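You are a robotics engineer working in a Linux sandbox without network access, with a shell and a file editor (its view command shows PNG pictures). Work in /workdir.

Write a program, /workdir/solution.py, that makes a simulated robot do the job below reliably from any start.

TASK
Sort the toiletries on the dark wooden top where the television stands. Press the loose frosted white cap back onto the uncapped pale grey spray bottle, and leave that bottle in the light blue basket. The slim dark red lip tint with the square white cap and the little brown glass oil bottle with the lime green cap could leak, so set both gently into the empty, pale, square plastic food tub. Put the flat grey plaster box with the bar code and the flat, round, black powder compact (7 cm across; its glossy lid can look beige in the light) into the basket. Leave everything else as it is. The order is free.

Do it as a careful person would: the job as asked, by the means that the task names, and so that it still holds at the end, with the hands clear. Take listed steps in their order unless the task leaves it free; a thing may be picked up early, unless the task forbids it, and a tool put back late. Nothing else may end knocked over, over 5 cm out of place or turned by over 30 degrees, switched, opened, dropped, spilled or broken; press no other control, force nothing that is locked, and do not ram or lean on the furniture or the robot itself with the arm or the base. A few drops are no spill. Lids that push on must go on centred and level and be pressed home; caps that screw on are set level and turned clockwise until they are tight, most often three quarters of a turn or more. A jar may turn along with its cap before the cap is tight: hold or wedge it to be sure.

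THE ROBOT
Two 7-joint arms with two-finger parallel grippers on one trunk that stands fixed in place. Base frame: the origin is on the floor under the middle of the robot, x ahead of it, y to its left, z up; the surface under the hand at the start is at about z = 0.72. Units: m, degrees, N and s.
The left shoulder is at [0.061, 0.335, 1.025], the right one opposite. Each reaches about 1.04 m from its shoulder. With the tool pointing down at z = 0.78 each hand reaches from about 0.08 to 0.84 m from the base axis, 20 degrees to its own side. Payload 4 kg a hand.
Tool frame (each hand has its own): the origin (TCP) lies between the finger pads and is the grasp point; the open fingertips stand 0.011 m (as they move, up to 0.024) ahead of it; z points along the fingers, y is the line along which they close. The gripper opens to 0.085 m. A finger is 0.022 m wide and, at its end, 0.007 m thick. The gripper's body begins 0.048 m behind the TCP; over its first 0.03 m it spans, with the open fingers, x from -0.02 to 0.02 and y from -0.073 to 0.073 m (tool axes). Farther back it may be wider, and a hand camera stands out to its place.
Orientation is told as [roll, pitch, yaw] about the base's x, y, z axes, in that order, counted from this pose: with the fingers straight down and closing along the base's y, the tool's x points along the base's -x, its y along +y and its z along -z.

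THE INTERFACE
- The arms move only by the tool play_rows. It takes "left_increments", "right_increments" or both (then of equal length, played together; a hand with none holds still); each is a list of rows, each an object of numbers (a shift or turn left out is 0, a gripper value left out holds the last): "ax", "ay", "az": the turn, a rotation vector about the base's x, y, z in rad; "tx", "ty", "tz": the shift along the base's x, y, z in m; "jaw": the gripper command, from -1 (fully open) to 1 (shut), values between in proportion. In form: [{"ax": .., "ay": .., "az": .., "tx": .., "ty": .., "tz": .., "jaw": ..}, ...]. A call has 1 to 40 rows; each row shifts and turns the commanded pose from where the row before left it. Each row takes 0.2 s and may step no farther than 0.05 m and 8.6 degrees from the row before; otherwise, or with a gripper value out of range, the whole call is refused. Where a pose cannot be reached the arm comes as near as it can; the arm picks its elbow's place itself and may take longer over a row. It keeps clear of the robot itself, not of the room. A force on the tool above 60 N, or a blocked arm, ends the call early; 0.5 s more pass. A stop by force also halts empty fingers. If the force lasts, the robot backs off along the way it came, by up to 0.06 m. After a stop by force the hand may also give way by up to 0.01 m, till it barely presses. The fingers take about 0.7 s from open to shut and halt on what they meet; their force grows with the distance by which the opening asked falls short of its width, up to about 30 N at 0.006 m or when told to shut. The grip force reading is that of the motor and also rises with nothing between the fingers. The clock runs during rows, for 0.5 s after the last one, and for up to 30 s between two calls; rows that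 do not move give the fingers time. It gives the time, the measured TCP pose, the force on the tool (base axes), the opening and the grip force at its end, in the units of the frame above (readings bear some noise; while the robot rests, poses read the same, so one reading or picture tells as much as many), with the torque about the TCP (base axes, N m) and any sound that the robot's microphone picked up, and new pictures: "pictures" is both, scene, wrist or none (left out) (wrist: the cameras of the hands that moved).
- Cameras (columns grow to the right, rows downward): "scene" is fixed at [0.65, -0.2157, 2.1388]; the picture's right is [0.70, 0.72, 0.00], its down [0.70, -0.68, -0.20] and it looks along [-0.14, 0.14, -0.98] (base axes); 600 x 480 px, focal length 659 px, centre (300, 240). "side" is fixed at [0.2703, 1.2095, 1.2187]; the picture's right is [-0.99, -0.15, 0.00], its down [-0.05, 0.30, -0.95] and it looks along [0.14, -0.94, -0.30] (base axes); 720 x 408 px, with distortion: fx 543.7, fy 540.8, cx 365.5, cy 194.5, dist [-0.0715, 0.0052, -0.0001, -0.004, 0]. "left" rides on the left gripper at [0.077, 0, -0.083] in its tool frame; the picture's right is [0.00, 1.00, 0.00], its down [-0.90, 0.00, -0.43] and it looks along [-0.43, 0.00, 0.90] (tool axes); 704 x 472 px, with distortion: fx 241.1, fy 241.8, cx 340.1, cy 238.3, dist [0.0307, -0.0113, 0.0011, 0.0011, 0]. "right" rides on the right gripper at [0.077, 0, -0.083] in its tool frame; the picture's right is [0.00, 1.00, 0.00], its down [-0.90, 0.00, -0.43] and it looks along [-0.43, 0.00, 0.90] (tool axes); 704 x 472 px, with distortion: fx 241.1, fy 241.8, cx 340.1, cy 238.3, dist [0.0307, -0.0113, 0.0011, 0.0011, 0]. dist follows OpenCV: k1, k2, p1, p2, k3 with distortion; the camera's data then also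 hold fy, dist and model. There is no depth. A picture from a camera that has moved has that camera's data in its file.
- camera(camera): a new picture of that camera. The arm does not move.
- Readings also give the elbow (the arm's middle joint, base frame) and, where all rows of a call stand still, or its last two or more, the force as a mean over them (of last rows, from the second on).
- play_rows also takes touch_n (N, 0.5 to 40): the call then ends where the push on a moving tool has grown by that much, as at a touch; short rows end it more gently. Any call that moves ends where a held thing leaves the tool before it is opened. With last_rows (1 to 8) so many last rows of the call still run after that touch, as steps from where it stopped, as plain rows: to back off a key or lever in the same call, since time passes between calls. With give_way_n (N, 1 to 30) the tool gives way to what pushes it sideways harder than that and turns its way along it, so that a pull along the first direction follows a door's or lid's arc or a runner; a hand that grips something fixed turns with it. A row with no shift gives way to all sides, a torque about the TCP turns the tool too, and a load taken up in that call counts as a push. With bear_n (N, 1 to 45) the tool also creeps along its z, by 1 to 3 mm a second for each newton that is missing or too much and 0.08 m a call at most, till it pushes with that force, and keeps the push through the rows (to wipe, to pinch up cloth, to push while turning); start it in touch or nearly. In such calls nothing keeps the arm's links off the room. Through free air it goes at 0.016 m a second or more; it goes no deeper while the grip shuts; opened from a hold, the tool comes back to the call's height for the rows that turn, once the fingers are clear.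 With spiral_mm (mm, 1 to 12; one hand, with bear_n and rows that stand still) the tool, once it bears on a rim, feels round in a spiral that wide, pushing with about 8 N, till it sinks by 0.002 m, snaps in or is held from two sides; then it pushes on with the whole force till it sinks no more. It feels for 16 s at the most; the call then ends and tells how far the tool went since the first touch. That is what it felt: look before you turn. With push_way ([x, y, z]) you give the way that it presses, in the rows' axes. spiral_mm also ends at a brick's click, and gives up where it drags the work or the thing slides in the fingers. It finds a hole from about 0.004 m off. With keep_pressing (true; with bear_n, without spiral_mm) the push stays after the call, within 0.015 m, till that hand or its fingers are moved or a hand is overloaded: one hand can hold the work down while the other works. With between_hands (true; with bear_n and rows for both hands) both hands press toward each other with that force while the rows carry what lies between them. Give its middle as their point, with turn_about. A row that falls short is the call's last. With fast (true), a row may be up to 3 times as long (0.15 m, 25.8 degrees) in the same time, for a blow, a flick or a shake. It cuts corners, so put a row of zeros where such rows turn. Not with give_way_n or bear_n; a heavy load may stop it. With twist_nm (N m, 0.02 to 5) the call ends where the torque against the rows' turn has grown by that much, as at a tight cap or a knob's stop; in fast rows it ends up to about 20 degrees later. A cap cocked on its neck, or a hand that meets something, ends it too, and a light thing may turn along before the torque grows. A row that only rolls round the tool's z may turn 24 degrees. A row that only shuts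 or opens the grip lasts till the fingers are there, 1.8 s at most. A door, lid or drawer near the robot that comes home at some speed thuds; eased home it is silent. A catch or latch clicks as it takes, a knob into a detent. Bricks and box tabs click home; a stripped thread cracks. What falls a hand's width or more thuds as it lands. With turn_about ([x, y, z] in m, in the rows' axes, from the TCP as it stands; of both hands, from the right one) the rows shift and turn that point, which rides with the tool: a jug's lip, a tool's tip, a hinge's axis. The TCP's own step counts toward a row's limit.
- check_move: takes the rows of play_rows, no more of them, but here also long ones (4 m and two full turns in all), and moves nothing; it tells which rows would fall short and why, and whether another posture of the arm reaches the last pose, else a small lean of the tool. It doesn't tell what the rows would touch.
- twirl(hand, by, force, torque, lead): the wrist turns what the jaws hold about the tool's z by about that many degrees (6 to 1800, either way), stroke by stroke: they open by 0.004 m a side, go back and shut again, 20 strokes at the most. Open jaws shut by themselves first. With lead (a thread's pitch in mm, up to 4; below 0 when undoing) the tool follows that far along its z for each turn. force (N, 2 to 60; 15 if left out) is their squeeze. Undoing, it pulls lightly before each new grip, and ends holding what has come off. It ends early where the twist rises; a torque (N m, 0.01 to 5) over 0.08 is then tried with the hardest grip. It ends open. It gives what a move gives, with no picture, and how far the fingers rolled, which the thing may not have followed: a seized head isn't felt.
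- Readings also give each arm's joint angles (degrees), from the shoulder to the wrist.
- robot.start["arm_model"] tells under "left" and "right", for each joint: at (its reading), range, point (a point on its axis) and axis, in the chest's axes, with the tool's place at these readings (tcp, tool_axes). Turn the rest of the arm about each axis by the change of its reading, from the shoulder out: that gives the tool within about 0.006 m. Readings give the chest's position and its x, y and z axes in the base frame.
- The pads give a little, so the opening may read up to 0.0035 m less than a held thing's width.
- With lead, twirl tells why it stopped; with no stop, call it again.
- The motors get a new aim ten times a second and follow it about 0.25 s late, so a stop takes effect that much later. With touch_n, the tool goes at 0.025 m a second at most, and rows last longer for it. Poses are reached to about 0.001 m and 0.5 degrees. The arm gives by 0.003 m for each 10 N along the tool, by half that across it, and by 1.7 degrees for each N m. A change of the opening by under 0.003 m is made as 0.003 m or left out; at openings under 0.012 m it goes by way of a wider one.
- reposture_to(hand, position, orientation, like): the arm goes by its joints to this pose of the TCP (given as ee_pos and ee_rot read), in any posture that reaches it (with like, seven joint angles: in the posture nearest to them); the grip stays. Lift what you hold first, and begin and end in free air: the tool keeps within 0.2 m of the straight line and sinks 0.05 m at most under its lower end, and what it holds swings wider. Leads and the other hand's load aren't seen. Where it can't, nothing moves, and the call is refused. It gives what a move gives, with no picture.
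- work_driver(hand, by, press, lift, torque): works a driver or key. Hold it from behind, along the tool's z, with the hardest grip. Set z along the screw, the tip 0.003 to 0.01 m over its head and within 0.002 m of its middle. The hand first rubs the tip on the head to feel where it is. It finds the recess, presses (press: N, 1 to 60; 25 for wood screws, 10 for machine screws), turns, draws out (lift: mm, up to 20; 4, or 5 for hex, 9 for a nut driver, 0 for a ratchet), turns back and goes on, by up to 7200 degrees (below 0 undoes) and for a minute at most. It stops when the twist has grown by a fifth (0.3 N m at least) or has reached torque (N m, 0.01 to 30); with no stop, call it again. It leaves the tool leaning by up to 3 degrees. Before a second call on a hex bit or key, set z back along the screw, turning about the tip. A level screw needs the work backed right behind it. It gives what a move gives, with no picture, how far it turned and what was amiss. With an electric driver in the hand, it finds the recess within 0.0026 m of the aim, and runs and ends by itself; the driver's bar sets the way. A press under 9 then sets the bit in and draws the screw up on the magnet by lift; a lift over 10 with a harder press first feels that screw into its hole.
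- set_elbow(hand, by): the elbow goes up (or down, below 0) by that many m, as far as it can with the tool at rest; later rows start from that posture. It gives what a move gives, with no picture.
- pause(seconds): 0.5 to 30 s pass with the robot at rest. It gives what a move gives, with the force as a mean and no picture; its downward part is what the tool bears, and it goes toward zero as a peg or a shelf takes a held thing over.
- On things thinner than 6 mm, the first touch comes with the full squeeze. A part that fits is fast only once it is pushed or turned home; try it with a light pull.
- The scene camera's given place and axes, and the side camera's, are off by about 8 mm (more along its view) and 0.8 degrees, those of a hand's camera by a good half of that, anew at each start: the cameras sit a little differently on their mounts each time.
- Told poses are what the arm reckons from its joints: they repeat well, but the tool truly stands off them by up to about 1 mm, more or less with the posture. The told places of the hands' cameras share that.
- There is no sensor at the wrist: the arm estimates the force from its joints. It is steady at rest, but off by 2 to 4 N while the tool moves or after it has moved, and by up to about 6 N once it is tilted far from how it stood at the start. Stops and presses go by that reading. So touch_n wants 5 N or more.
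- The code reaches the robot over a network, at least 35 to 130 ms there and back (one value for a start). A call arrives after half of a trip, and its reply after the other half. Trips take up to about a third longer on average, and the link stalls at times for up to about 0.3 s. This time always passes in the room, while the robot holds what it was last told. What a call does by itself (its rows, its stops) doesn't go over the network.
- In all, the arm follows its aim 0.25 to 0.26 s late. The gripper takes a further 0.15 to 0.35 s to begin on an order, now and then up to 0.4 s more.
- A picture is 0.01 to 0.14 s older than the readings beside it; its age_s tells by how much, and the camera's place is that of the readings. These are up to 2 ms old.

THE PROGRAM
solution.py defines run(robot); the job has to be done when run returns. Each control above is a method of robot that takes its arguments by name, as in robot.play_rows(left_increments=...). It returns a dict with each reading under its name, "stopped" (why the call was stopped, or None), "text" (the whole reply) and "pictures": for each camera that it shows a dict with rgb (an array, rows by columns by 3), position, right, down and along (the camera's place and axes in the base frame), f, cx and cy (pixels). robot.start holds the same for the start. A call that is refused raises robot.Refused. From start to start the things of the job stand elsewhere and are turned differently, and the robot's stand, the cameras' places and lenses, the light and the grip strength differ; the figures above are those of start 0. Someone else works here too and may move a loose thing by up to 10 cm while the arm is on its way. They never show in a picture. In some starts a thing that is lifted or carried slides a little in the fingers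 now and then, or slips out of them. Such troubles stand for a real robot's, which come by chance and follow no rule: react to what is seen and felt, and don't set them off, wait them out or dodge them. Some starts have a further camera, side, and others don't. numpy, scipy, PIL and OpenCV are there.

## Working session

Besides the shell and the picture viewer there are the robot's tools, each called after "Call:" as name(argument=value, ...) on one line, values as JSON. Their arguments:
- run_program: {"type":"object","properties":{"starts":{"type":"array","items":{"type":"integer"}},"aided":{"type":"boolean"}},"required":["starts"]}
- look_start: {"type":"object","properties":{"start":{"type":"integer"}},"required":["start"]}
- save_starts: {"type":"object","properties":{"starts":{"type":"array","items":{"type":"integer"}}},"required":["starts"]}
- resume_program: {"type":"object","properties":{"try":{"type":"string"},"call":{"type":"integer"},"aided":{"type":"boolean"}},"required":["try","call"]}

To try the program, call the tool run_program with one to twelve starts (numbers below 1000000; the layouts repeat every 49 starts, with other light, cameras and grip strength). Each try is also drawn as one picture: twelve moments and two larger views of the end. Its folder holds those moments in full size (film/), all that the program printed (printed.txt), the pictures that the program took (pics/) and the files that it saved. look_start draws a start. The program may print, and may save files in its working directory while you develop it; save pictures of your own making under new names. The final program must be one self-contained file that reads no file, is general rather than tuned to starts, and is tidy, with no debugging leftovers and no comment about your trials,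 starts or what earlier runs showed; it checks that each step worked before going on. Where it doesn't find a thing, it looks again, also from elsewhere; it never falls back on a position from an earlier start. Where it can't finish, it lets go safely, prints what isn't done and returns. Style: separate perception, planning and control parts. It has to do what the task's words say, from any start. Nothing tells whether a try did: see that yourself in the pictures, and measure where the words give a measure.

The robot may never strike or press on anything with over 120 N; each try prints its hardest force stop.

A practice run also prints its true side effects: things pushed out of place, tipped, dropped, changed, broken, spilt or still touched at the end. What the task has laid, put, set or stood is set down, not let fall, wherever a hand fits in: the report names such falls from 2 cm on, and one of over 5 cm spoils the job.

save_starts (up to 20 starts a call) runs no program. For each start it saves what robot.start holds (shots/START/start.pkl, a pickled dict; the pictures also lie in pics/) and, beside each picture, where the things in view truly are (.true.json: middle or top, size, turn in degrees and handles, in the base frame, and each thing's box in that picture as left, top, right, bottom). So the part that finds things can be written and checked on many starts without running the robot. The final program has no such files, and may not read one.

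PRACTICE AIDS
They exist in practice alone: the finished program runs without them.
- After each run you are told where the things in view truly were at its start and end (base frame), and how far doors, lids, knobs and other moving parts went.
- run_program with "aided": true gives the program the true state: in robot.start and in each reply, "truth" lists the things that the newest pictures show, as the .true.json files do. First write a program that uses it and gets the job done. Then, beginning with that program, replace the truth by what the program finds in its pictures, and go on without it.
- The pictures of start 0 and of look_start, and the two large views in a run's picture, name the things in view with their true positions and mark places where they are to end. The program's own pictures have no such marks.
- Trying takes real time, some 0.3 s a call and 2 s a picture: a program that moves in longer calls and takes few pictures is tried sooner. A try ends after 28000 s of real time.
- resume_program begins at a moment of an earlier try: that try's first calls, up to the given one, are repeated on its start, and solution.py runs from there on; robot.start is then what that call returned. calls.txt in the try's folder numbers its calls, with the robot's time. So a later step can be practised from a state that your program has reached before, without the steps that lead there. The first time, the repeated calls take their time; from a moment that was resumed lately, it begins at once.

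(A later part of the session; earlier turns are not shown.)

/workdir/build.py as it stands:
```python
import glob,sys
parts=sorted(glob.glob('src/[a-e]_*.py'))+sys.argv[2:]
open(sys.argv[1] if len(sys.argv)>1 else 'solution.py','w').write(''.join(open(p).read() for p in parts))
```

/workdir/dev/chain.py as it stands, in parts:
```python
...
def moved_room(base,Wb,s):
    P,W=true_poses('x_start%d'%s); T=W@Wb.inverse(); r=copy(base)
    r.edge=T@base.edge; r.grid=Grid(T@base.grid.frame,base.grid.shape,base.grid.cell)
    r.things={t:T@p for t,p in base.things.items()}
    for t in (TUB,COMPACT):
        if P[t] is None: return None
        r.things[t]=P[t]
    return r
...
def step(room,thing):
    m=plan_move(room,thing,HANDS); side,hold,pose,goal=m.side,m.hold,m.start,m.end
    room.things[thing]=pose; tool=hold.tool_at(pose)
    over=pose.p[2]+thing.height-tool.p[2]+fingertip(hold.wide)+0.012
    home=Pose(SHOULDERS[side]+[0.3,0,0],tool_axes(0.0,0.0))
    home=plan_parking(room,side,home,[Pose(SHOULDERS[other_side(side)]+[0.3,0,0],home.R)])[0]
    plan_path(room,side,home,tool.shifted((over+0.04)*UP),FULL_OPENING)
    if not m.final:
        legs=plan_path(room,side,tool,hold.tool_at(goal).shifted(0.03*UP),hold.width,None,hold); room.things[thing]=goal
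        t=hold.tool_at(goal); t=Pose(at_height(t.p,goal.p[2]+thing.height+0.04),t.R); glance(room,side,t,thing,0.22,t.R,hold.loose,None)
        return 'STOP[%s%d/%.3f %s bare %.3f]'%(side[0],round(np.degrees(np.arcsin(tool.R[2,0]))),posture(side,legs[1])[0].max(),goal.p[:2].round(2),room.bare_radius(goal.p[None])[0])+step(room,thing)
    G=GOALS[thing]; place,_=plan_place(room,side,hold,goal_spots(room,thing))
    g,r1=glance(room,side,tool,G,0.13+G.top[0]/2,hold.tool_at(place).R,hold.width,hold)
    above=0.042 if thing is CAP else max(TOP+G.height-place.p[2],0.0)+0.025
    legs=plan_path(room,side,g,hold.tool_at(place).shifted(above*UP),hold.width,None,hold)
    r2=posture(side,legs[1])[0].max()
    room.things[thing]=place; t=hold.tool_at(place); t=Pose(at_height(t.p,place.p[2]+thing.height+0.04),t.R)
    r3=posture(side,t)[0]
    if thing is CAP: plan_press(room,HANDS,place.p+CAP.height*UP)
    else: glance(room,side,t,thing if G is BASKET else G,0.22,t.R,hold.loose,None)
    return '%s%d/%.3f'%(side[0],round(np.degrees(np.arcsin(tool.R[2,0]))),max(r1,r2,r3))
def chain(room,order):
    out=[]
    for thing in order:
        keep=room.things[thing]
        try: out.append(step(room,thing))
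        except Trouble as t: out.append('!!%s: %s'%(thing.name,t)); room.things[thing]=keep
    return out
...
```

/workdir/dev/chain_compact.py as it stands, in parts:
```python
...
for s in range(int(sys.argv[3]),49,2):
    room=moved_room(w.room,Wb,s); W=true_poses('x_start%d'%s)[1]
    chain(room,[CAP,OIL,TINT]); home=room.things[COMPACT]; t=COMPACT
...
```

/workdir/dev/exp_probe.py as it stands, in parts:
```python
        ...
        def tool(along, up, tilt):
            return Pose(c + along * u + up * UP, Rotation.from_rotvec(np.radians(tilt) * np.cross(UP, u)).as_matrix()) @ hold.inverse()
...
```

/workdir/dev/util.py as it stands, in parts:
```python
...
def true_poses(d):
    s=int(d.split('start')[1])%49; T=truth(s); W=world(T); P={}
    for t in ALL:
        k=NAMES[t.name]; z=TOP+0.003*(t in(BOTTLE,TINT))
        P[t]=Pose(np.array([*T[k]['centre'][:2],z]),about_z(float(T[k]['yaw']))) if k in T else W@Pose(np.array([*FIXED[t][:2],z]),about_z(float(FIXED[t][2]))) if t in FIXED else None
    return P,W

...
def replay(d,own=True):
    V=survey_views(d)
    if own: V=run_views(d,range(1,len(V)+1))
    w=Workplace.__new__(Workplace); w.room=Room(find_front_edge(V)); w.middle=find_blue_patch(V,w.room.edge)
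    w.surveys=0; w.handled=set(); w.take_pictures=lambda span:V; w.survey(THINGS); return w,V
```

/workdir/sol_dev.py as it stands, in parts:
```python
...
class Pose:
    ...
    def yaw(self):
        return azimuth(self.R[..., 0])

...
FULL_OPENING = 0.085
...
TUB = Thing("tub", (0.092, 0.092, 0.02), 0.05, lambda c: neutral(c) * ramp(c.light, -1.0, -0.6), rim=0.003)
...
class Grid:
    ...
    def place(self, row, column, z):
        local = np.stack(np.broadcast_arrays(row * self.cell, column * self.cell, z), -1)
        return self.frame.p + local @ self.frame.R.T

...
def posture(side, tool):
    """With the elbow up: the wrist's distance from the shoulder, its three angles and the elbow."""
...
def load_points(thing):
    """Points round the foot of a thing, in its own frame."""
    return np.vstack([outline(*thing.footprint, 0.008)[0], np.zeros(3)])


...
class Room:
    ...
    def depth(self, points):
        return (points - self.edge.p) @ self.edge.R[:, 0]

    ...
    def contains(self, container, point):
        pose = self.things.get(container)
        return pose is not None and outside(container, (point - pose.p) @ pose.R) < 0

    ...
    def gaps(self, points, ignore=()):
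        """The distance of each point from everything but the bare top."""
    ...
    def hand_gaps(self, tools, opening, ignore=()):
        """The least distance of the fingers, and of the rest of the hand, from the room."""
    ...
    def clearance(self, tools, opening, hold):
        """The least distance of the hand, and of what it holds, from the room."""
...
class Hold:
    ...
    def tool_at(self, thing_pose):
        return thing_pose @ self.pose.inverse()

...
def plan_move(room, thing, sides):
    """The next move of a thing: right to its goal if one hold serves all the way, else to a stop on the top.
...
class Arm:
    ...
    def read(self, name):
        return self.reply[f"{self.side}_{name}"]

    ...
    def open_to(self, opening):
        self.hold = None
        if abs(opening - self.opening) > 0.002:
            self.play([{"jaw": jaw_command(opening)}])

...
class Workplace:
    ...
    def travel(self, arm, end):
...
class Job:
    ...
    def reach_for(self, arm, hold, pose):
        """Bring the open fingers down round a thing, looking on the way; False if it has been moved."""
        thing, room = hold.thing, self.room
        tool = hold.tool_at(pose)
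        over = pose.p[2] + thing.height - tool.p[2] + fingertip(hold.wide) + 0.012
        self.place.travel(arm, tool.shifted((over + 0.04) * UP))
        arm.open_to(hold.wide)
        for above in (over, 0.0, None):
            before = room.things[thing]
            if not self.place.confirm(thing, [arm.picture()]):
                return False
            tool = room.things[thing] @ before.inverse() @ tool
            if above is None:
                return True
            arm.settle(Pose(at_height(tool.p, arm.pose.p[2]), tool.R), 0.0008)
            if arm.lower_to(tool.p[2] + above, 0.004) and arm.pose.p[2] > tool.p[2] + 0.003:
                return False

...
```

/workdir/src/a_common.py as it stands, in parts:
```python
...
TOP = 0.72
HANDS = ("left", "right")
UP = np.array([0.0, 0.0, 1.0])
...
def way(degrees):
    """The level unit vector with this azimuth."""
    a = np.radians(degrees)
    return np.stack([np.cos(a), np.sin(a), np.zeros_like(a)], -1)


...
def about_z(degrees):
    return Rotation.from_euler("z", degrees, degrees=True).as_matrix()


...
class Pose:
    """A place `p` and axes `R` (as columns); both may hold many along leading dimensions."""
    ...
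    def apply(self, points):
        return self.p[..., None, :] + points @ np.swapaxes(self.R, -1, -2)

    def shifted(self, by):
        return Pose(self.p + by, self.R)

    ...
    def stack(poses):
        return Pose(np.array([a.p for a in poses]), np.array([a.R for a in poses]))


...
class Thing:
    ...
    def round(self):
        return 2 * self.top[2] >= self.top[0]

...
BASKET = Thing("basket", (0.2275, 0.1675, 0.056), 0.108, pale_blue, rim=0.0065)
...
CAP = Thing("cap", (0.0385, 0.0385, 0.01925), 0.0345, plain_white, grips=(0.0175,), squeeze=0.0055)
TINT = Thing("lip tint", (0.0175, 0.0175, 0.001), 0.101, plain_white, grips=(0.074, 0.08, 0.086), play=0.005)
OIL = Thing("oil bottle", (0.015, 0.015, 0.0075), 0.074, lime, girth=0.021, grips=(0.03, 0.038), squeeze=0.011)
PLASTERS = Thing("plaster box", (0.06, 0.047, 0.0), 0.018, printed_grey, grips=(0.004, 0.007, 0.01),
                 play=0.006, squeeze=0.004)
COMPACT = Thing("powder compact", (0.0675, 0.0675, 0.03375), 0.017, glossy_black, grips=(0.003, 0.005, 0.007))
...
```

```bash
cd /workdir && cat > tmp.py <<'EOF'
from dev.chain import *
w,V=replay('runs/032_start1011'); Wb=true_poses('runs/032_start1011')[1]; del V
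rng=np.random.default_rng(0)
for s,xy in [(22,(0.53,0.24)),(48,(0.49,0.04)),(40,(0.49,0.04)),(31,(0.48,0.04)),(37,(0.57,0.11)),(23,(0.51,0.03)),(31,(0.48,0.05)),(31,(0.48,0.06)),(14,(0.54,0.33))]:
    room=moved_room(w.room,Wb,s); W=true_poses('x_start%d'%s)[1]; chain(room,[CAP,OIL,TINT])
    p=room.things[COMPACT]=W@Pose(np.array([*xy,TOP]),np.eye(3))
    top=room.gaps(p.shifted(0.105*UP).apply(load_points(COMPACT)),(COMPACT,)).min()
    try: m=plan_move(room,COMPACT,HANDS)
    except Trouble as t: print(s,xy,'gap at rim height %.3f'%top,t); continue
    t=m.hold.tool_at(m.start)
    print(s,xy,'gap at rim height %.3f'%top,'play',m.hold.play,m.final,[round(float(min(room.hand_gaps(t.shifted(z*UP),m.hold.wide,(COMPACT,)))),4) for z in (0,0.02,0.04,0.06,0.08,0.1)])
EOF
python tmp.py
```

```text
22 (0.53, 0.24) gap at rim height 0.033 no way to take and place the powder compact
48 (0.49, 0.04) gap at rim height 0.012 play 0.008 True [0.0008, 0.0008, 0.0008, 0.0008, 0.0008, 0.0099]
40 (0.49, 0.04) gap at rim height 0.012 play 0.008 True [0.0008, 0.0008, 0.0008, 0.0008, 0.0008, 0.0099]
31 (0.48, 0.04) gap at rim height 0.010 no way to take and place the powder compact
37 (0.57, 0.11) gap at rim height 0.010 play 0.0035 True [0.0006, 0.0011, 0.0011, 0.0011, 0.0011, 0.0043]
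23 (0.51, 0.03) gap at rim height 0.007 no way to take and place the powder compact
31 (0.48, 0.05) gap at rim height 0.020 play 0.008 True [0.0017, 0.0021, 0.0021, 0.0048, 0.0048, 0.0115]
31 (0.48, 0.06) gap at rim height 0.030 play 0.008 True [0.0081, 0.0114, 0.0114, 0.0146, 0.0146, 0.0201]
14 (0.54, 0.33) gap at rim height 0.056 no way to take and place the powder compact
```

```bash
cd /workdir && cat > /tmp/e1.py <<'EOF'
from dev.ed import *
sub(J,'''        self.place.travel(arm, tool.shifted((over + 0.04) * UP))
''','''        arm.open_to(min(arm.opening, hold.wide))
        self.place.travel(arm, tool.shifted((over + 0.04) * UP))
''')
sub('dev/chain.py','tool.shifted((over+0.04)*UP),FULL_OPENING)','tool.shifted((over+0.04)*UP),hold.wide)')
EOF
python -c "exec(open('/tmp/e1.py').read())"; python build.py sol_dev.py; cat > tmp.py <<'EOF'
from dev.chain import *
import traceback
w,V=replay('runs/032_start1011'); Wb=true_poses('runs/032_start1011')[1]; del V
room=moved_room(w.room,Wb,27); chain(room,[CAP])
room.things[TUB]=Pose(np.array([0.54,0.95,TOP]),room.things[TUB].R); room.things[COMPACT]=Pose(np.array([0.45,0.72,TOP]),np.eye(3))
for dx,dy in product((-0.005,0,0.005),repeat=2):
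    r=copy(room); r.things=dict(room.things); r.things[OIL]=Pose(np.array([0.58+dx,0.75+dy,TOP]),np.eye(3))
    m=plan_move(r,OIL,HANDS); t=m.hold.tool_at(m.start); e=m.hold.tool_at(m.end)
    try: print(step(r,OIL),t.yaw.round(),e.yaw.round())
    except Trouble as x: print(x,[f.lineno for f in traceback.extract_tb(x.__traceback__)],t.p,t.yaw,np.degrees(np.arcsin(t.R[2,0])),e.yaw,posture('left',t)[:4],posture('left',e)[:4])
EOF
python tmp.py; grep -n 'plan_path' dev/chain.py | cut -c1-120
```

```text
l16/0.695 20.0 70.0
l16/0.695 20.0 70.0
l16/0.695 20.0 70.0
l-20/0.680 150.0 -100.0
l16/0.695 30.0 70.0
l16/0.695 20.0 70.0
l-20/0.680 150.0 -100.0
l-20/0.680 150.0 -100.0
l16/0.695 20.0 70.0
16:            legs=plan_path(room,side,start,tool,opening,None,hold); return tool,posture(side,legs[1])[0].max()
24:    plan_path(room,side,home,tool.shifted((over+0.04)*UP),hold.wide)
26:        legs=plan_path(room,side,tool,hold.tool_at(goal).shifted(0.03*UP),hold.width,None,hold); room.things[thing]=g
32:    legs=plan_path(room,side,g,hold.tool_at(place).shifted(above*UP),hold.width,None,hold)
```

```bash
cd /workdir && cat > tmp.py <<'EOF'
from dev.chain import *
import traceback
d='runs/032_start1011'; w,V=replay(d); Wb=true_poses(d)[1]; del V
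rng=np.random.default_rng(1)
for s in range(28):
    room=moved_room(w.room,Wb,s)
    for t in (TUB,CAP,OIL,COMPACT,PLASTERS):
        for _ in range(50):
            by=rng.uniform(0.03,0.1)*way(rng.uniform(0,360)); p=Pose(room.things[t].p+by,about_z(rng.uniform(-30,30))@room.things[t].R)
            foot=p.shifted(0.012*UP).apply(load_points(t))
            if room.gaps(foot,(t,)).min()>0.012 and room.depth(foot).min()>0.005 and not room.contains(BASKET,p.p) and (t is TUB or not room.contains(TUB,p.p)):
                room.things[t]=p; break
r=room; chain(r,[CAP])
m=plan_move(r,OIL,HANDS); t=m.hold.tool_at(m.start); e=m.hold.tool_at(m.end)
try: print(step(r,OIL),t.yaw.round(),e.yaw.round())
except Trouble as x: print(x,[f.lineno for f in traceback.extract_tb(x.__traceback__)],t.p,t.yaw,np.degrees(np.arcsin(t.R[2,0])),e.p,e.yaw,posture('left',t)[:4],posture('left',e)[:4],posture('left',e.shifted(0.072*UP))[0], r.clearance(Pose.stack([e.shifted(z*UP) for z in np.arange(0.0,0.25,0.03)]),m.hold.width,m.hold).round(3))
EOF
python tmp.py
```

```text
l16/0.695 30.0 60.0
```

```bash
cd /workdir && (python -m dev.chain runs/032_start184 CAP,OIL,TINT,COMPACT,PLASTERS > /tmp/c0.txt 2>&1 &) ; python -m dev.chain runs/032_start1009 CAP,OIL,TINT,COMPACT,PLASTERS > /tmp/c1.txt 2>&1; sleep 10; wc -l /tmp/c0.txt /tmp/c1.txt; grep -h -E '!!|STOP|Error' /tmp/c0.txt /tmp/c1.txt
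```

```text
  48 /tmp/c0.txt
  49 /tmp/c1.txt
  97 total
20 l16/0.677 l38/0.715 STOP[r31/0.714 [0.77 0.18] bare 0.042]l31/0.699 l31/0.688 r-20/0.706 4s
28 r0/0.613 l38/0.700 STOP[l16/0.713 [0.8  0.17] bare 0.072]l31/0.727 l24/0.665 r-20/0.659 4s
31 l16/0.677 l38/0.711 STOP[r31/0.699 [0.76 0.17] bare 0.039]l24/0.713 l24/0.659 r-20/0.707 4s
34 l16/0.677 l38/0.716 STOP[r31/0.711 [0.79 0.15] bare 0.078]l38/0.711 l24/0.652 r-20/0.707 4s
38 r0/0.613 l38/0.692 STOP[l16/0.715 [0.81 0.15] bare 0.090]l31/0.726 l16/0.674 r-20/0.659 4s
20 l16/0.676 l38/0.714 STOP[r38/0.714 [0.81 0.19] bare 0.041]l31/0.699 l31/0.688 r-20/0.704 3s
28 r0/0.612 l38/0.700 STOP[l16/0.713 [0.8  0.17] bare 0.053]l31/0.727 l24/0.665 r-20/0.655 3s
31 l16/0.676 l38/0.710 STOP[r31/0.701 [0.77 0.16] bare 0.028]l24/0.713 l24/0.659 r-20/0.704 3s
34 l16/0.676 l38/0.715 STOP[r38/0.700 [0.81 0.16] bare 0.058]l38/0.711 l16/0.667 r-20/0.704 3s
38 r0/0.612 l38/0.692 STOP[l16/0.715 [0.81 0.15] bare 0.069]l31/0.726 l16/0.664 r-20/0.655 3s
```

```bash
cd /workdir && (python -m dev.chain_moved runs/032_start163 5 > /tmp/c0.txt 2>&1 &) ; python -m dev.chain runs/033_start38 CAP,OIL,TINT,COMPACT,PLASTERS > /tmp/c1.txt 2>&1; sleep 30; grep -h -E '!!|Error' /tmp/c0.txt /tmp/c1.txt | cut -c1-330; wc -l /tmp/c1.txt
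```

```text
49 /tmp/c1.txtgrep: /tmp/c0.txt: binary file matches
```

```bash
cd /workdir && grep -a -E '!!|Error' /tmp/c0.txt | tr -d '\000' | cut -c1-330; pgrep -f dev.chain; python build.py && awk 'length>120' solution.py; python -m pyflakes solution.py 2>&1 | head; grep -n -i -E 'truth|debug|start [0-9]|trial' solution.py | head; wc -l solution.py; cp solution.py /tmp/final_v2.py; python -c "
for L in [34,39,40,43,45,47,48,20,28,0,11,35]: print(L+49*100, end=', ')"
```

```text
34 r0/0.657 !!oil bottle: no way to take and place the oil bottle STOP[r38/0.718 [0.83 0.16] bare 0.093]l45/0.720 l24/0.683 r-20/0.706 {'tub': ([1.02, 0.26], 0.16), 'cap': ([0.64, -0.13], 0.17), 'oil ': ([0.94, 0.09], 0.22), 'powd': ([0.78, 0.16], 0.06), 'plas': ([0.36, -0.23], 0.05)}
37 l24/0.652 l45/0.710 l31/0.698 !!powder compact: no way to take and place the powder compact r-20/0.715 {'tub': ([0.93, 0.28], 0.14), 'cap': ([0.58, -0.1], 0.16), 'oil ': ([0.96, 0.16], 0.24), 'powd': ([0.89, 0.18], 0.18), 'plas': ([0.38, -0.16], 0.06)}
47 l-10/0.680 !!oil bottle: no way to take and place the oil bottle !!lip tint: no way to take and place the lip tint l16/0.663 r-20/0.610 {'tub': ([1.02, 0.23], 0.18), 'cap': ([0.49, -0.16], 0.08), 'oil ': ([0.84, 0.08], 0.17), 'powd': ([0.8, 0.18], 0.06), 'plas': ([0.31, -0.29], 0.05)}
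python3.13: No module named pyflakes
1955 solution.py
4934, 4939, 4940, 4943, 4945, 4947, 4948, 4920, 4928, 4900, 4911, 4935, 
```

Call:
run_program(starts=[4934,4939,4940,4943,4945,4947,4948,4920,4928,4900,4911,4935])

```text
start 4934: the program ran to its end; ended at 321 s after 341 calls; force stops 0; side effects: none; picture: runs/034_start4934/film.png
truly, at the start (base frame, m): face mist bottle middle [0.623, -0.056, 0.779], turned -15.0 degrees; lip tint middle [0.71, 0.098, 0.757], turned -110.0 degrees; food box middle [0.94, 0.249, 0.745], turned -75.0 degrees; hair oil bottle middle [0.905, 0.113, 0.755], turned -135.0 degrees; powder compact middle [0.799, 0.214, 0.725], turned 17.0 degrees; plastic basket middle [0.667, 0.016, 0.774], turned -148.0 degrees; plaster box middle [0.432, -0.165, 0.729], turned -85.0 degrees; face mist bottle button middle [0.623, -0.056, 0.848], slid to -0.0 (shut 0.0, open 0.005); television middle [0.715, -0.241, 0.925], turned -135.0 degrees; pill box lid middle [0.477, -0.16, 0.732], turned to -0.0 degrees (shut 0.0, open 105.0); pill box middle [0.478, -0.16, 0.724], turned -157.0 degrees; battery pack middle [0.471, -0.248, 0.728], turned -131.0 degrees; face mist bottle cap middle [0.587, -0.148, 0.738], turned -135.0 degrees; paper slip middle [0.523, -0.122, 0.72], its own corners [[0.533, -0.072, 0.72], [0.476, -0.138, 0.72], [0.513, -0.171, 0.72], [0.571, -0.105, 0.72]], 100% lying open; eraser middle [0.533, -0.228, 0.724], turned -130.0 degrees; body scrub tube middle [0.607, -0.012, 0.782], turned 144.0 degrees
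truly, at the end (base frame, m): face mist bottle middle [0.624, -0.056, 0.779], turned -15.0 degrees; lip tint middle [0.923, 0.258, 0.757], turned -90.0 degrees; food box middle [0.94, 0.249, 0.745], turned -75.0 degrees; hair oil bottle middle [0.957, 0.238, 0.758], turned -75.0 degrees; powder compact middle [0.709, -0.005, 0.8], turned -31.0 degrees; plastic basket middle [0.667, 0.016, 0.774], turned -148.0 degrees; plaster box middle [0.726, -0.006, 0.819], turned -145.0 degrees; battery pack middle [0.471, -0.248, 0.728], turned -131.0 degrees; coat button middle [0.445, -0.333, 0.722], turned -135.0 degrees; day cream tube middle [0.603, 0.029, 0.78], turned 116.0 degrees; finger ring middle [0.471, -0.319, 0.723], turned -135.0 degrees; earbud case lid middle [0.455, -0.389, 0.738], turned to -0.0 degrees (shut 0.0, open 105.0); pill box lid middle [0.477, -0.16, 0.732], turned to -0.0 degrees (shut 0.0, open 105.0); pill box middle [0.478, -0.16, 0.724], turned -157.0 degrees; balm jar lid middle [0.502, -0.358, 0.744], turned -135.0 degrees; face mist bottle button middle [0.624, -0.056, 0.848], slid to -0.0 (shut 0.0, open 0.005)
truly, parts that move: face mist bottle button slides from 0 (shut) to 5 (open) mm: -0 at the start, -0 to -0 on the way, -0 at the end; pill box lid turns from 0 (shut) to 105 (open) degrees: -0 at the start, -0 to -0 on the way, -0 at the end; earbud case lid turns from 0 (shut) to 105 (open) degrees: -0 at the start, -0 to -0 on the way, -0 at the end; powder compact lid turns from 0 (shut) to 110 (open) degrees: -0 at the start, -0 to -0 on the way, -0 at the end; television power button slides from 0 (shut) to 2 (open) mm: -0 at the start, -0 to -0 on the way, -0 at the end; floss box lid turns from 0 (shut) to 105 (open) degrees: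 -0 at the start, -0 to -0 on the way, -0 at the end
The bottle is capped and all four things are in their containers.

start 4939: the program ran to its end; ended at 311 s after 305 calls; force stops 0; side effects: none; picture: runs/034_start4939/film.png
truly, at the start (base frame, m): face mist bottle middle [0.553, -0.056, 0.779], turned -15.0 degrees; lip tint middle [0.639, 0.098, 0.757], turned -110.0 degrees; food box middle [0.946, 0.276, 0.745], turned -92.0 degrees; hair oil bottle middle [0.834, 0.113, 0.755], turned -135.0 degrees; powder compact middle [0.787, 0.154, 0.725], turned 46.0 degrees; plastic basket middle [0.596, 0.016, 0.774], turned -148.0 degrees; plaster box middle [0.361, -0.165, 0.729], turned -85.0 degrees; face mist bottle button middle [0.553, -0.056, 0.848], slid to -0.0 (shut 0.0, open 0.005); television middle [0.645, -0.241, 0.925], turned -135.0 degrees; body scrub tube middle [0.536, -0.012, 0.782], turned 144.0 degrees; face mist bottle cap middle [0.516, -0.148, 0.738], turned -135.0 degrees; pill box lid middle [0.407, -0.16, 0.732], turned to -0.0 degrees (shut 0.0, open 105.0); day cream tube middle [0.533, 0.029, 0.78], turned 116.0 degrees; paper slip middle [0.453, -0.122, 0.72], its own corners [[0.463, -0.072, 0.72], [0.405, -0.138, 0.72], [0.443, -0.171, 0.72], [0.5, -0.105, 0.72]], 100% lying open; pill box middle [0.407, -0.16, 0.724], turned -157.0 degrees; floss box lid middle [0.496, -0.235, 0.733], turned to -0.0 degrees (shut 0.0, open 105.0)
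truly, at the end (base frame, m): face mist bottle middle [0.553, -0.056, 0.779], turned -15.0 degrees; lip tint middle [0.934, 0.289, 0.757], turned 179.0 degrees; food box middle [0.946, 0.276, 0.745], turned -92.0 degrees; hair oil bottle middle [0.959, 0.263, 0.758], turned -95.0 degrees; powder compact middle [0.644, 0.004, 0.802], turned 44.0 degrees; plastic basket middle [0.596, 0.016, 0.774], turned -148.0 degrees; plaster box middle [0.651, -0.006, 0.822], turned 41.0 degrees; face mist bottle button middle [0.553, -0.056, 0.848], slid to -0.0 (shut 0.0, open 0.005); face mist bottle cap middle [0.553, -0.056, 0.843], turned -64.0 degrees; pill box lid middle [0.407, -0.16, 0.732], turned to -0.0 degrees (shut 0.0, open 105.0); pill box middle [0.407, -0.16, 0.724], turned -157.0 degrees; paper slip middle [0.453, -0.122, 0.72], its own corners [[0.463, -0.072, 0.72], [0.405, -0.138, 0.72], [0.443, -0.171, 0.72], [0.5, -0.105, 0.72]], 100% lying open; body scrub tube middle [0.536, -0.012, 0.782], turned 144.0 degrees; day cream tube middle [0.533, 0.029, 0.78], turned 116.0 degrees; television middle [0.645, -0.241, 0.925], turned -135.0 degrees; battery pack middle [0.401, -0.248, 0.728], turned -131.0 degrees
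truly, parts that move: face mist bottle button slides from 0 (shut) to 5 (open) mm: -0 at the start, -0 to -0 on the way, -0 at the end; pill box lid turns from 0 (shut) to 105 (open) degrees: -0 at the start, -0 to -0 on the way, -0 at the end; floss box lid turns from 0 (shut) to 105 (open) degrees: -0 at the start, -0 to -0 on the way, -0 at the end; earbud case lid turns from 0 (shut) to 105 (open) degrees: -0 at the start, -0 to -0 on the way, -0 at the end; powder compact lid turns from 0 (shut) to 110 (open) degrees: -0 at the start, -0 to 0.1 on the way, -0 at the end; television power button slides from 0 (shut) to 2 (open) mm: -0 at the start, -0 to -0 on the way, -0 at the end
The bottle is capped and all four things are in their containers.

start 4940: the program ran to its end; ended at 322 s after 322 calls; force stops 0; side effects: none; picture: runs/034_start4940/film.png
truly, at the start (base frame, m): face mist bottle middle [0.588, -0.021, 0.779], turned -15.0 degrees; lip tint middle [0.675, 0.133, 0.757], turned -110.0 degrees; food box middle [0.834, 0.314, 0.745], turned 33.0 degrees; hair oil bottle middle [0.87, 0.149, 0.755], turned -135.0 degrees; powder compact middle [0.752, 0.206, 0.725], turned 65.0 degrees; plastic basket middle [0.632, 0.052, 0.774], turned -148.0 degrees; plaster box middle [0.397, -0.13, 0.729], turned -85.0 degrees; television middle [0.68, -0.206, 0.925], turned -135.0 degrees; face mist bottle button middle [0.588, -0.021, 0.848], slid to -0.0 (shut 0.0, open 0.005); pill box lid middle [0.442, -0.125, 0.732], turned to -0.0 degrees (shut 0.0, open 105.0); pill box middle [0.442, -0.125, 0.724], turned -157.0 degrees; face mist bottle cap middle [0.552, -0.113, 0.738], turned -135.0 degrees; body scrub tube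 middle [0.571, 0.023, 0.782], turned 144.0 degrees; battery pack middle [0.436, -0.212, 0.728], turned -131.0 degrees; paper slip middle [0.488, -0.086, 0.72], its own corners [[0.498, -0.037, 0.72], [0.44, -0.103, 0.72], [0.478, -0.136, 0.72], [0.536, -0.069, 0.72]], 100% lying open; floss box lid middle [0.531, -0.2, 0.733], turned to -0.0 degrees (shut 0.0, open 105.0)
truly, at the end (base frame, m): face mist bottle middle [0.589, -0.021, 0.779], turned -15.0 degrees; lip tint middle [0.832, 0.295, 0.757], turned 170.0 degrees; food box middle [0.834, 0.314, 0.745], turned 33.0 degrees; hair oil bottle middle [0.839, 0.333, 0.758], turned -45.0 degrees; powder compact middle [0.696, 0.045, 0.797], turned 104.0 degrees; plastic basket middle [0.632, 0.051, 0.774], turned -148.0 degrees; plaster box middle [0.678, 0.02, 0.81], turned -149.0 degrees; day cream tube middle [0.568, 0.065, 0.78], turned 116.0 degrees; face mist bottle button middle [0.589, -0.021, 0.848], slid to -0.0 (shut 0.0, open 0.005); face mist bottle cap middle [0.589, -0.021, 0.843], turned -75.0 degrees; battery pack middle [0.436, -0.212, 0.728], turned -131.0 degrees; face wash tube middle [0.596, 0.083, 0.782], turned 95.0 degrees; body scrub tube middle [0.571, 0.023, 0.782], turned 144.0 degrees; coat button middle [0.409, -0.298, 0.722], turned -135.0 degrees; pill box lid middle [0.442, -0.125, 0.732], turned to -0.0 degrees (shut 0.0, open 105.0); finger ring middle [0.435, -0.284, 0.723], turned -135.0 degrees
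truly, parts that move: face mist bottle button slides from 0 (shut) to 5 (open) mm: -0 at the start, -0 to -0 on the way, -0 at the end; pill box lid turns from 0 (shut) to 105 (open) degrees: -0 at the start, -0 to -0 on the way, -0 at the end; floss box lid turns from 0 (shut) to 105 (open) degrees: -0 at the start, -0 to -0 on the way, -0 at the end; powder compact lid turns from 0 (shut) to 110 (open) degrees: -0 at the start, -0 to -0 on the way, -0 at the end; television power button slides from 0 (shut) to 2 (open) mm: -0 at the start, -0 to -0 on the way, -0 at the end; earbud case lid turns from 0 (shut) to 105 (open) degrees: -0 at the start, -0 to -0 on the way, -0 at the end
The bottle is capped and all four things are in their containers.

start 4943: the program ran to its end; ended at 309 s after 293 calls; force stops 0; side effects: none; picture: runs/034_start4943/film.png
truly, at the start (base frame, m): face mist bottle middle [0.517, -0.091, 0.779], turned -15.0 degrees; lip tint middle [0.604, 0.062, 0.757], turned -110.0 degrees; food box middle [0.951, 0.316, 0.745], turned -33.0 degrees; hair oil bottle middle [0.799, 0.078, 0.755], turned -135.0 degrees; powder compact middle [0.669, 0.157, 0.725], turned 140.0 degrees; plastic basket middle [0.561, -0.019, 0.774], turned -148.0 degrees; plaster box middle [0.326, -0.201, 0.729], turned -85.0 degrees; television middle [0.609, -0.277, 0.925], turned -135.0 degrees; face mist bottle button middle [0.517, -0.091, 0.848], slid to -0.0 (shut 0.0, open 0.005); lip tint cap middle [0.604, 0.062, 0.803], turned -110.0 degrees; body scrub tube middle [0.5, -0.048, 0.782], turned 144.0 degrees; face mist bottle cap middle [0.481, -0.184, 0.738], turned -135.0 degrees; face wash tube middle [0.525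, 0.012, 0.782], turned 95.0 degrees; day cream tube middle [0.497, -0.006, 0.78], turned 116.0 degrees; pill box lid middle [0.371, -0.196, 0.732], turned to -0.0 degrees (shut 0.0, open 105.0); floss box lid middle [0.461, -0.271, 0.733], turned to -0.0 degrees (shut 0.0, open 105.0)
truly, at the end (base frame, m): face mist bottle middle [0.518, -0.091, 0.779], turned -15.0 degrees; lip tint middle [0.97, 0.32, 0.757], turned -180.0 degrees; food box middle [0.951, 0.316, 0.745], turned -33.0 degrees; hair oil bottle middle [0.932, 0.312, 0.758], turned -64.0 degrees; powder compact middle [0.617, -0.029, 0.801], turned 62.0 degrees; plastic basket middle [0.561, -0.019, 0.774], turned -148.0 degrees; plaster box middle [0.627, -0.036, 0.821], turned 38.0 degrees; face mist bottle button middle [0.518, -0.091, 0.848], slid to -0.0 (shut 0.0, open 0.005); face mist bottle cap middle [0.518, -0.091, 0.843], turned 25.0 degrees; body scrub tube middle [0.5, -0.048, 0.782], turned 144.0 degrees; day cream tube middle [0.497, -0.006, 0.78], turned 116.0 degrees; pill box lid middle [0.371, -0.196, 0.732], turned to -0.0 degrees (shut 0.0, open 105.0); pill box middle [0.372, -0.196, 0.724], turned -157.0 degrees; paper slip middle [0.417, -0.157, 0.72], its own corners [[0.427, -0.107, 0.72], [0.369, -0.174, 0.72], [0.407, -0.206, 0.72], [0.465, -0.14, 0.72]], 100% lying open; television middle [0.609, -0.277, 0.925], turned -135.0 degrees; face wash tube middle [0.525, 0.012, 0.782], turned 95.0 degrees
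truly, parts that move: face mist bottle button slides from 0 (shut) to 5 (open) mm: -0 at the start, -0 to -0 on the way, -0 at the end; pill box lid turns from 0 (shut) to 105 (open) degrees: -0 at the start, -0 to -0 on the way, -0 at the end; floss box lid turns from 0 (shut) to 105 (open) degrees: -0 at the start, -0 to -0 on the way, -0 at the end; powder compact lid turns from 0 (shut) to 110 (open) degrees: -0 at the start, -0 to -0 on the way, -0 at the end; television power button slides from 0 (shut) to 2 (open) mm: -0 at the start, -0 to -0 on the way, -0 at the end; earbud case lid turns from 0 (shut) to 105 (open) degrees: -0 at the start, -0 to -0 on the way, -0 at the end
The bottle is capped and all four things are in their containers.

start 4945: the program ran to its end; ended at 375 s after 364 calls; force stops 0; side effects: none; picture: runs/034_start4945/film.png
truly, at the start (base frame, m): face mist bottle middle [0.553, -0.127, 0.779], turned -15.0 degrees; lip tint middle [0.639, 0.027, 0.757], turned -110.0 degrees; food box middle [0.916, 0.25, 0.745], turned -9.0 degrees; hair oil bottle middle [0.834, 0.043, 0.755], turned -135.0 degrees; powder compact middle [0.709, 0.089, 0.725], turned -37.0 degrees; plastic basket middle [0.596, -0.055, 0.774], turned -148.0 degrees; plaster box middle [0.361, -0.236, 0.729], turned -85.0 degrees; television middle [0.645, -0.312, 0.925], turned -135.0 degrees; face mist bottle button middle [0.553, -0.127, 0.848], slid to -0.0 (shut 0.0, open 0.005); face mist bottle cap middle [0.516, -0.219, 0.738], turned -135.0 degrees; floss box lid middle [0.496, -0.306, 0.733], turned to -0.0 degrees (shut 0.0, open 105.0); body scrub tube middle [0.536, -0.083, 0.782], turned 144.0 degrees; pill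 box lid middle [0.407, -0.231, 0.732], turned to -0.0 degrees (shut 0.0, open 105.0); eraser middle [0.462, -0.299, 0.724], turned -130.0 degrees; floss box middle [0.496, -0.306, 0.725], turned -148.0 degrees; pill box middle [0.407, -0.231, 0.724], turned -157.0 degrees
truly, at the end (base frame, m): face mist bottle middle [0.553, -0.127, 0.779], turned -15.0 degrees; lip tint middle [0.927, 0.234, 0.757], turned 170.0 degrees; food box middle [0.916, 0.251, 0.745], turned -9.0 degrees; hair oil bottle middle [0.903, 0.265, 0.758], turned -85.0 degrees; powder compact middle [0.649, -0.069, 0.8], turned -7.0 degrees; plastic basket middle [0.596, -0.055, 0.774], turned -148.0 degrees; plaster box middle [0.648, -0.083, 0.82], turned 32.0 degrees; face mist bottle button middle [0.553, -0.127, 0.848], slid to -0.0 (shut 0.0, open 0.005); face mist bottle cap middle [0.553, -0.127, 0.843], turned 35.0 degrees; body scrub tube middle [0.536, -0.083, 0.782], turned 144.0 degrees; pill box lid middle [0.407, -0.231, 0.732], turned to -0.0 degrees (shut 0.0, open 105.0); pill box middle [0.407, -0.231, 0.724], turned -157.0 degrees; day cream tube middle [0.533, -0.041, 0.78], turned 116.0 degrees; paper slip middle [0.453, -0.192, 0.72], its own corners [[0.463, -0.143, 0.72], [0.405, -0.209, 0.72], [0.443, -0.242, 0.72], [0.5, -0.175, 0.72]], 100% lying open; television middle [0.645, -0.312, 0.925], turned -135.0 degrees; face wash tube middle [0.56, -0.023, 0.782], turned 95.0 degrees
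truly, parts that move: face mist bottle button slides from 0 (shut) to 5 (open) mm: -0 at the start, -0 to -0 on the way, -0 at the end; floss box lid turns from 0 (shut) to 105 (open) degrees: -0 at the start, -0 to -0 on the way, -0 at the end; pill box lid turns from 0 (shut) to 105 (open) degrees: -0 at the start, -0 to -0 on the way, -0 at the end; powder compact lid turns from 0 (shut) to 110 (open) degrees: -0 at the start, -0 to -0 on the way, -0 at the end; television power button slides from 0 (shut) to 2 (open) mm: -0 at the start, -0 to -0 on the way, -0 at the end; earbud case lid turns from 0 (shut) to 105 (open) degrees: -0 at the start, -0 to -0 on the way, -0 at the end
The bottle is capped and all four things are in their containers.

start 4947: the program ran to its end; ended at 283 s after 287 calls; force stops 0; side effects: none; picture: runs/034_start4947/film.png
truly, at the start (base frame, m): face mist bottle middle [0.553, -0.127, 0.779], turned -15.0 degrees; lip tint middle [0.639, 0.027, 0.757], turned -110.0 degrees; food box middle [0.931, 0.245, 0.745], turned -147.0 degrees; hair oil bottle middle [0.834, 0.043, 0.755], turned -135.0 degrees; powder compact middle [0.724, 0.123, 0.725], turned 120.0 degrees; plastic basket middle [0.596, -0.055, 0.774], turned -148.0 degrees; plaster box middle [0.361, -0.236, 0.729], turned -85.0 degrees; face mist bottle button middle [0.553, -0.127, 0.848], slid to -0.0 (shut 0.0, open 0.005); television middle [0.645, -0.312, 0.925], turned -135.0 degrees; body scrub tube middle [0.536, -0.083, 0.782], turned 144.0 degrees; day cream tube middle [0.533, -0.041, 0.78], turned 116.0 degrees; lip tint cap middle [0.639, 0.027, 0.803], turned -110.0 degrees; face wash tube middle [0.56, -0.023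, 0.782], turned 95.0 degrees; face mist bottle cap middle [0.516, -0.219, 0.738], turned -135.0 degrees; pill box lid middle [0.407, -0.231, 0.732], turned to -0.0 degrees (shut 0.0, open 105.0); paper slip middle [0.453, -0.192, 0.72], its own corners [[0.463, -0.143, 0.72], [0.405, -0.209, 0.72], [0.443, -0.242, 0.72], [0.5, -0.175, 0.72]], 100% lying open
truly, at the end (base frame, m): face mist bottle middle [0.553, -0.127, 0.779], turned -15.0 degrees; lip tint middle [0.936, 0.264, 0.757], turned 180.0 degrees; food box middle [0.931, 0.245, 0.745], turned -147.0 degrees; hair oil bottle middle [0.911, 0.248, 0.758], turned -94.0 degrees; powder compact middle [0.65, -0.069, 0.8], turned 128.0 degrees; plastic basket middle [0.596, -0.055, 0.774], turned -148.0 degrees; plaster box middle [0.649, -0.083, 0.82], turned 33.0 degrees; face mist bottle button middle [0.553, -0.127, 0.848], slid to -0.0 (shut 0.0, open 0.005); face mist bottle cap middle [0.553, -0.127, 0.843], turned 24.0 degrees; body scrub tube middle [0.536, -0.083, 0.782], turned 144.0 degrees; pill box lid middle [0.407, -0.231, 0.732], turned to -0.0 degrees (shut 0.0, open 105.0); pill box middle [0.407, -0.231, 0.724], turned -157.0 degrees; day cream tube middle [0.533, -0.041, 0.78], turned 116.0 degrees; paper slip middle [0.453, -0.192, 0.72], its own corners [[0.463, -0.143, 0.72], [0.405, -0.209, 0.72], [0.443, -0.242, 0.72], [0.5, -0.175, 0.72]], 100% lying open; television middle [0.645, -0.312, 0.925], turned -135.0 degrees; face wash tube middle [0.56, -0.023, 0.782], turned 95.0 degrees
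truly, parts that move: face mist bottle button slides from 0 (shut) to 5 (open) mm: -0 at the start, -0 to -0 on the way, -0 at the end; pill box lid turns from 0 (shut) to 105 (open) degrees: -0 at the start, -0 to -0 on the way, -0 at the end; powder compact lid turns from 0 (shut) to 110 (open) degrees: -0 at the start, -0 to -0 on the way, -0 at the end; television power button slides from 0 (shut) to 2 (open) mm: -0 at the start, -0 to -0 on the way, -0 at the end; floss box lid turns from 0 (shut) to 105 (open) degrees: -0 at the start, -0 to -0 on the way, -0 at the end; earbud case lid turns from 0 (shut) to 105 (open) degrees: -0 at the start, -0 to -0 on the way, -0 at the end
The bottle is capped and all four things are in their containers.

start 4948: the program ran to its end; ended at 444 s after 408 calls; force stops 0; side effects: none; picture: runs/034_start4948/film.png
truly, at the start (base frame, m): face mist bottle middle [0.588, -0.092, 0.779], turned -15.0 degrees; lip tint middle [0.675, 0.062, 0.757], turned -110.0 degrees; food box middle [0.88, 0.263, 0.745], turned 110.0 degrees; hair oil bottle middle [0.87, 0.078, 0.755], turned -135.0 degrees; powder compact middle [0.739, 0.128, 0.725], turned 122.0 degrees; plastic basket middle [0.632, -0.019, 0.774], turned -148.0 degrees; plaster box middle [0.397, -0.201, 0.729], turned -85.0 degrees; television middle [0.68, -0.277, 0.925], turned -135.0 degrees; face mist bottle button middle [0.588, -0.092, 0.848], slid to -0.0 (shut 0.0, open 0.005); lip tint cap middle [0.675, 0.062, 0.803], turned -110.0 degrees; pill box lid middle [0.442, -0.196, 0.732], turned to -0.0 degrees (shut 0.0, open 105.0); face wash tube middle [0.596, 0.012, 0.782], turned 95.0 degrees; pill box middle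 [0.442, -0.196, 0.724], turned -157.0 degrees; day cream tube middle [0.568, -0.006, 0.78], turned 116.0 degrees; battery pack middle [0.436, -0.283, 0.728], turned -131.0 degrees; face mist bottle cap middle [0.552, -0.184, 0.738], turned -135.0 degrees
truly, at the end (base frame, m): face mist bottle middle [0.588, -0.092, 0.779], turned -15.0 degrees; lip tint middle [0.872, 0.246, 0.757], turned 0.0 degrees; food box middle [0.88, 0.263, 0.745], turned 110.0 degrees; hair oil bottle middle [0.889, 0.28, 0.758], turned -55.0 degrees; powder compact middle [0.684, -0.035, 0.8], turned 150.0 degrees; plastic basket middle [0.632, -0.019, 0.774], turned -148.0 degrees; plaster box middle [0.696, -0.037, 0.821], turned 38.0 degrees; face mist bottle button middle [0.588, -0.092, 0.848], slid to -0.0 (shut 0.0, open 0.005); face mist bottle cap middle [0.588, -0.092, 0.843], turned 1.0 degrees; pill box lid middle [0.442, -0.196, 0.732], turned to -0.0 degrees (shut 0.0, open 105.0); pill box middle [0.442, -0.196, 0.724], turned -157.0 degrees; paper slip middle [0.488, -0.157, 0.72], its own corners [[0.498, -0.107, 0.72], [0.44, -0.174, 0.72], [0.478, -0.207, 0.72], [0.536, -0.14, 0.72]], 100% lying open; body scrub tube middle [0.571, -0.048, 0.782], turned 144.0 degrees; television middle [0.68, -0.277, 0.925], turned -135.0 degrees; battery pack middle [0.436, -0.283, 0.728], turned -131.0 degrees; eraser middle [0.498, -0.264, 0.724], turned -130.0 degrees
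truly, parts that move: face mist bottle button slides from 0 (shut) to 5 (open) mm: -0 at the start, -0 to -0 on the way, -0 at the end; pill box lid turns from 0 (shut) to 105 (open) degrees: -0 at the start, -0 to -0 on the way, -0 at the end; powder compact lid turns from 0 (shut) to 110 (open) degrees: -0 at the start, -0 to -0 on the way, -0 at the end; television power button slides from 0 (shut) to 2 (open) mm: -0 at the start, -0 to -0 on the way, -0 at the end; floss box lid turns from 0 (shut) to 105 (open) degrees: -0 at the start, -0 to -0 on the way, -0 at the end; earbud case lid turns from 0 (shut) to 105 (open) degrees: -0 at the start, -0 to -0 on the way, -0 at the end
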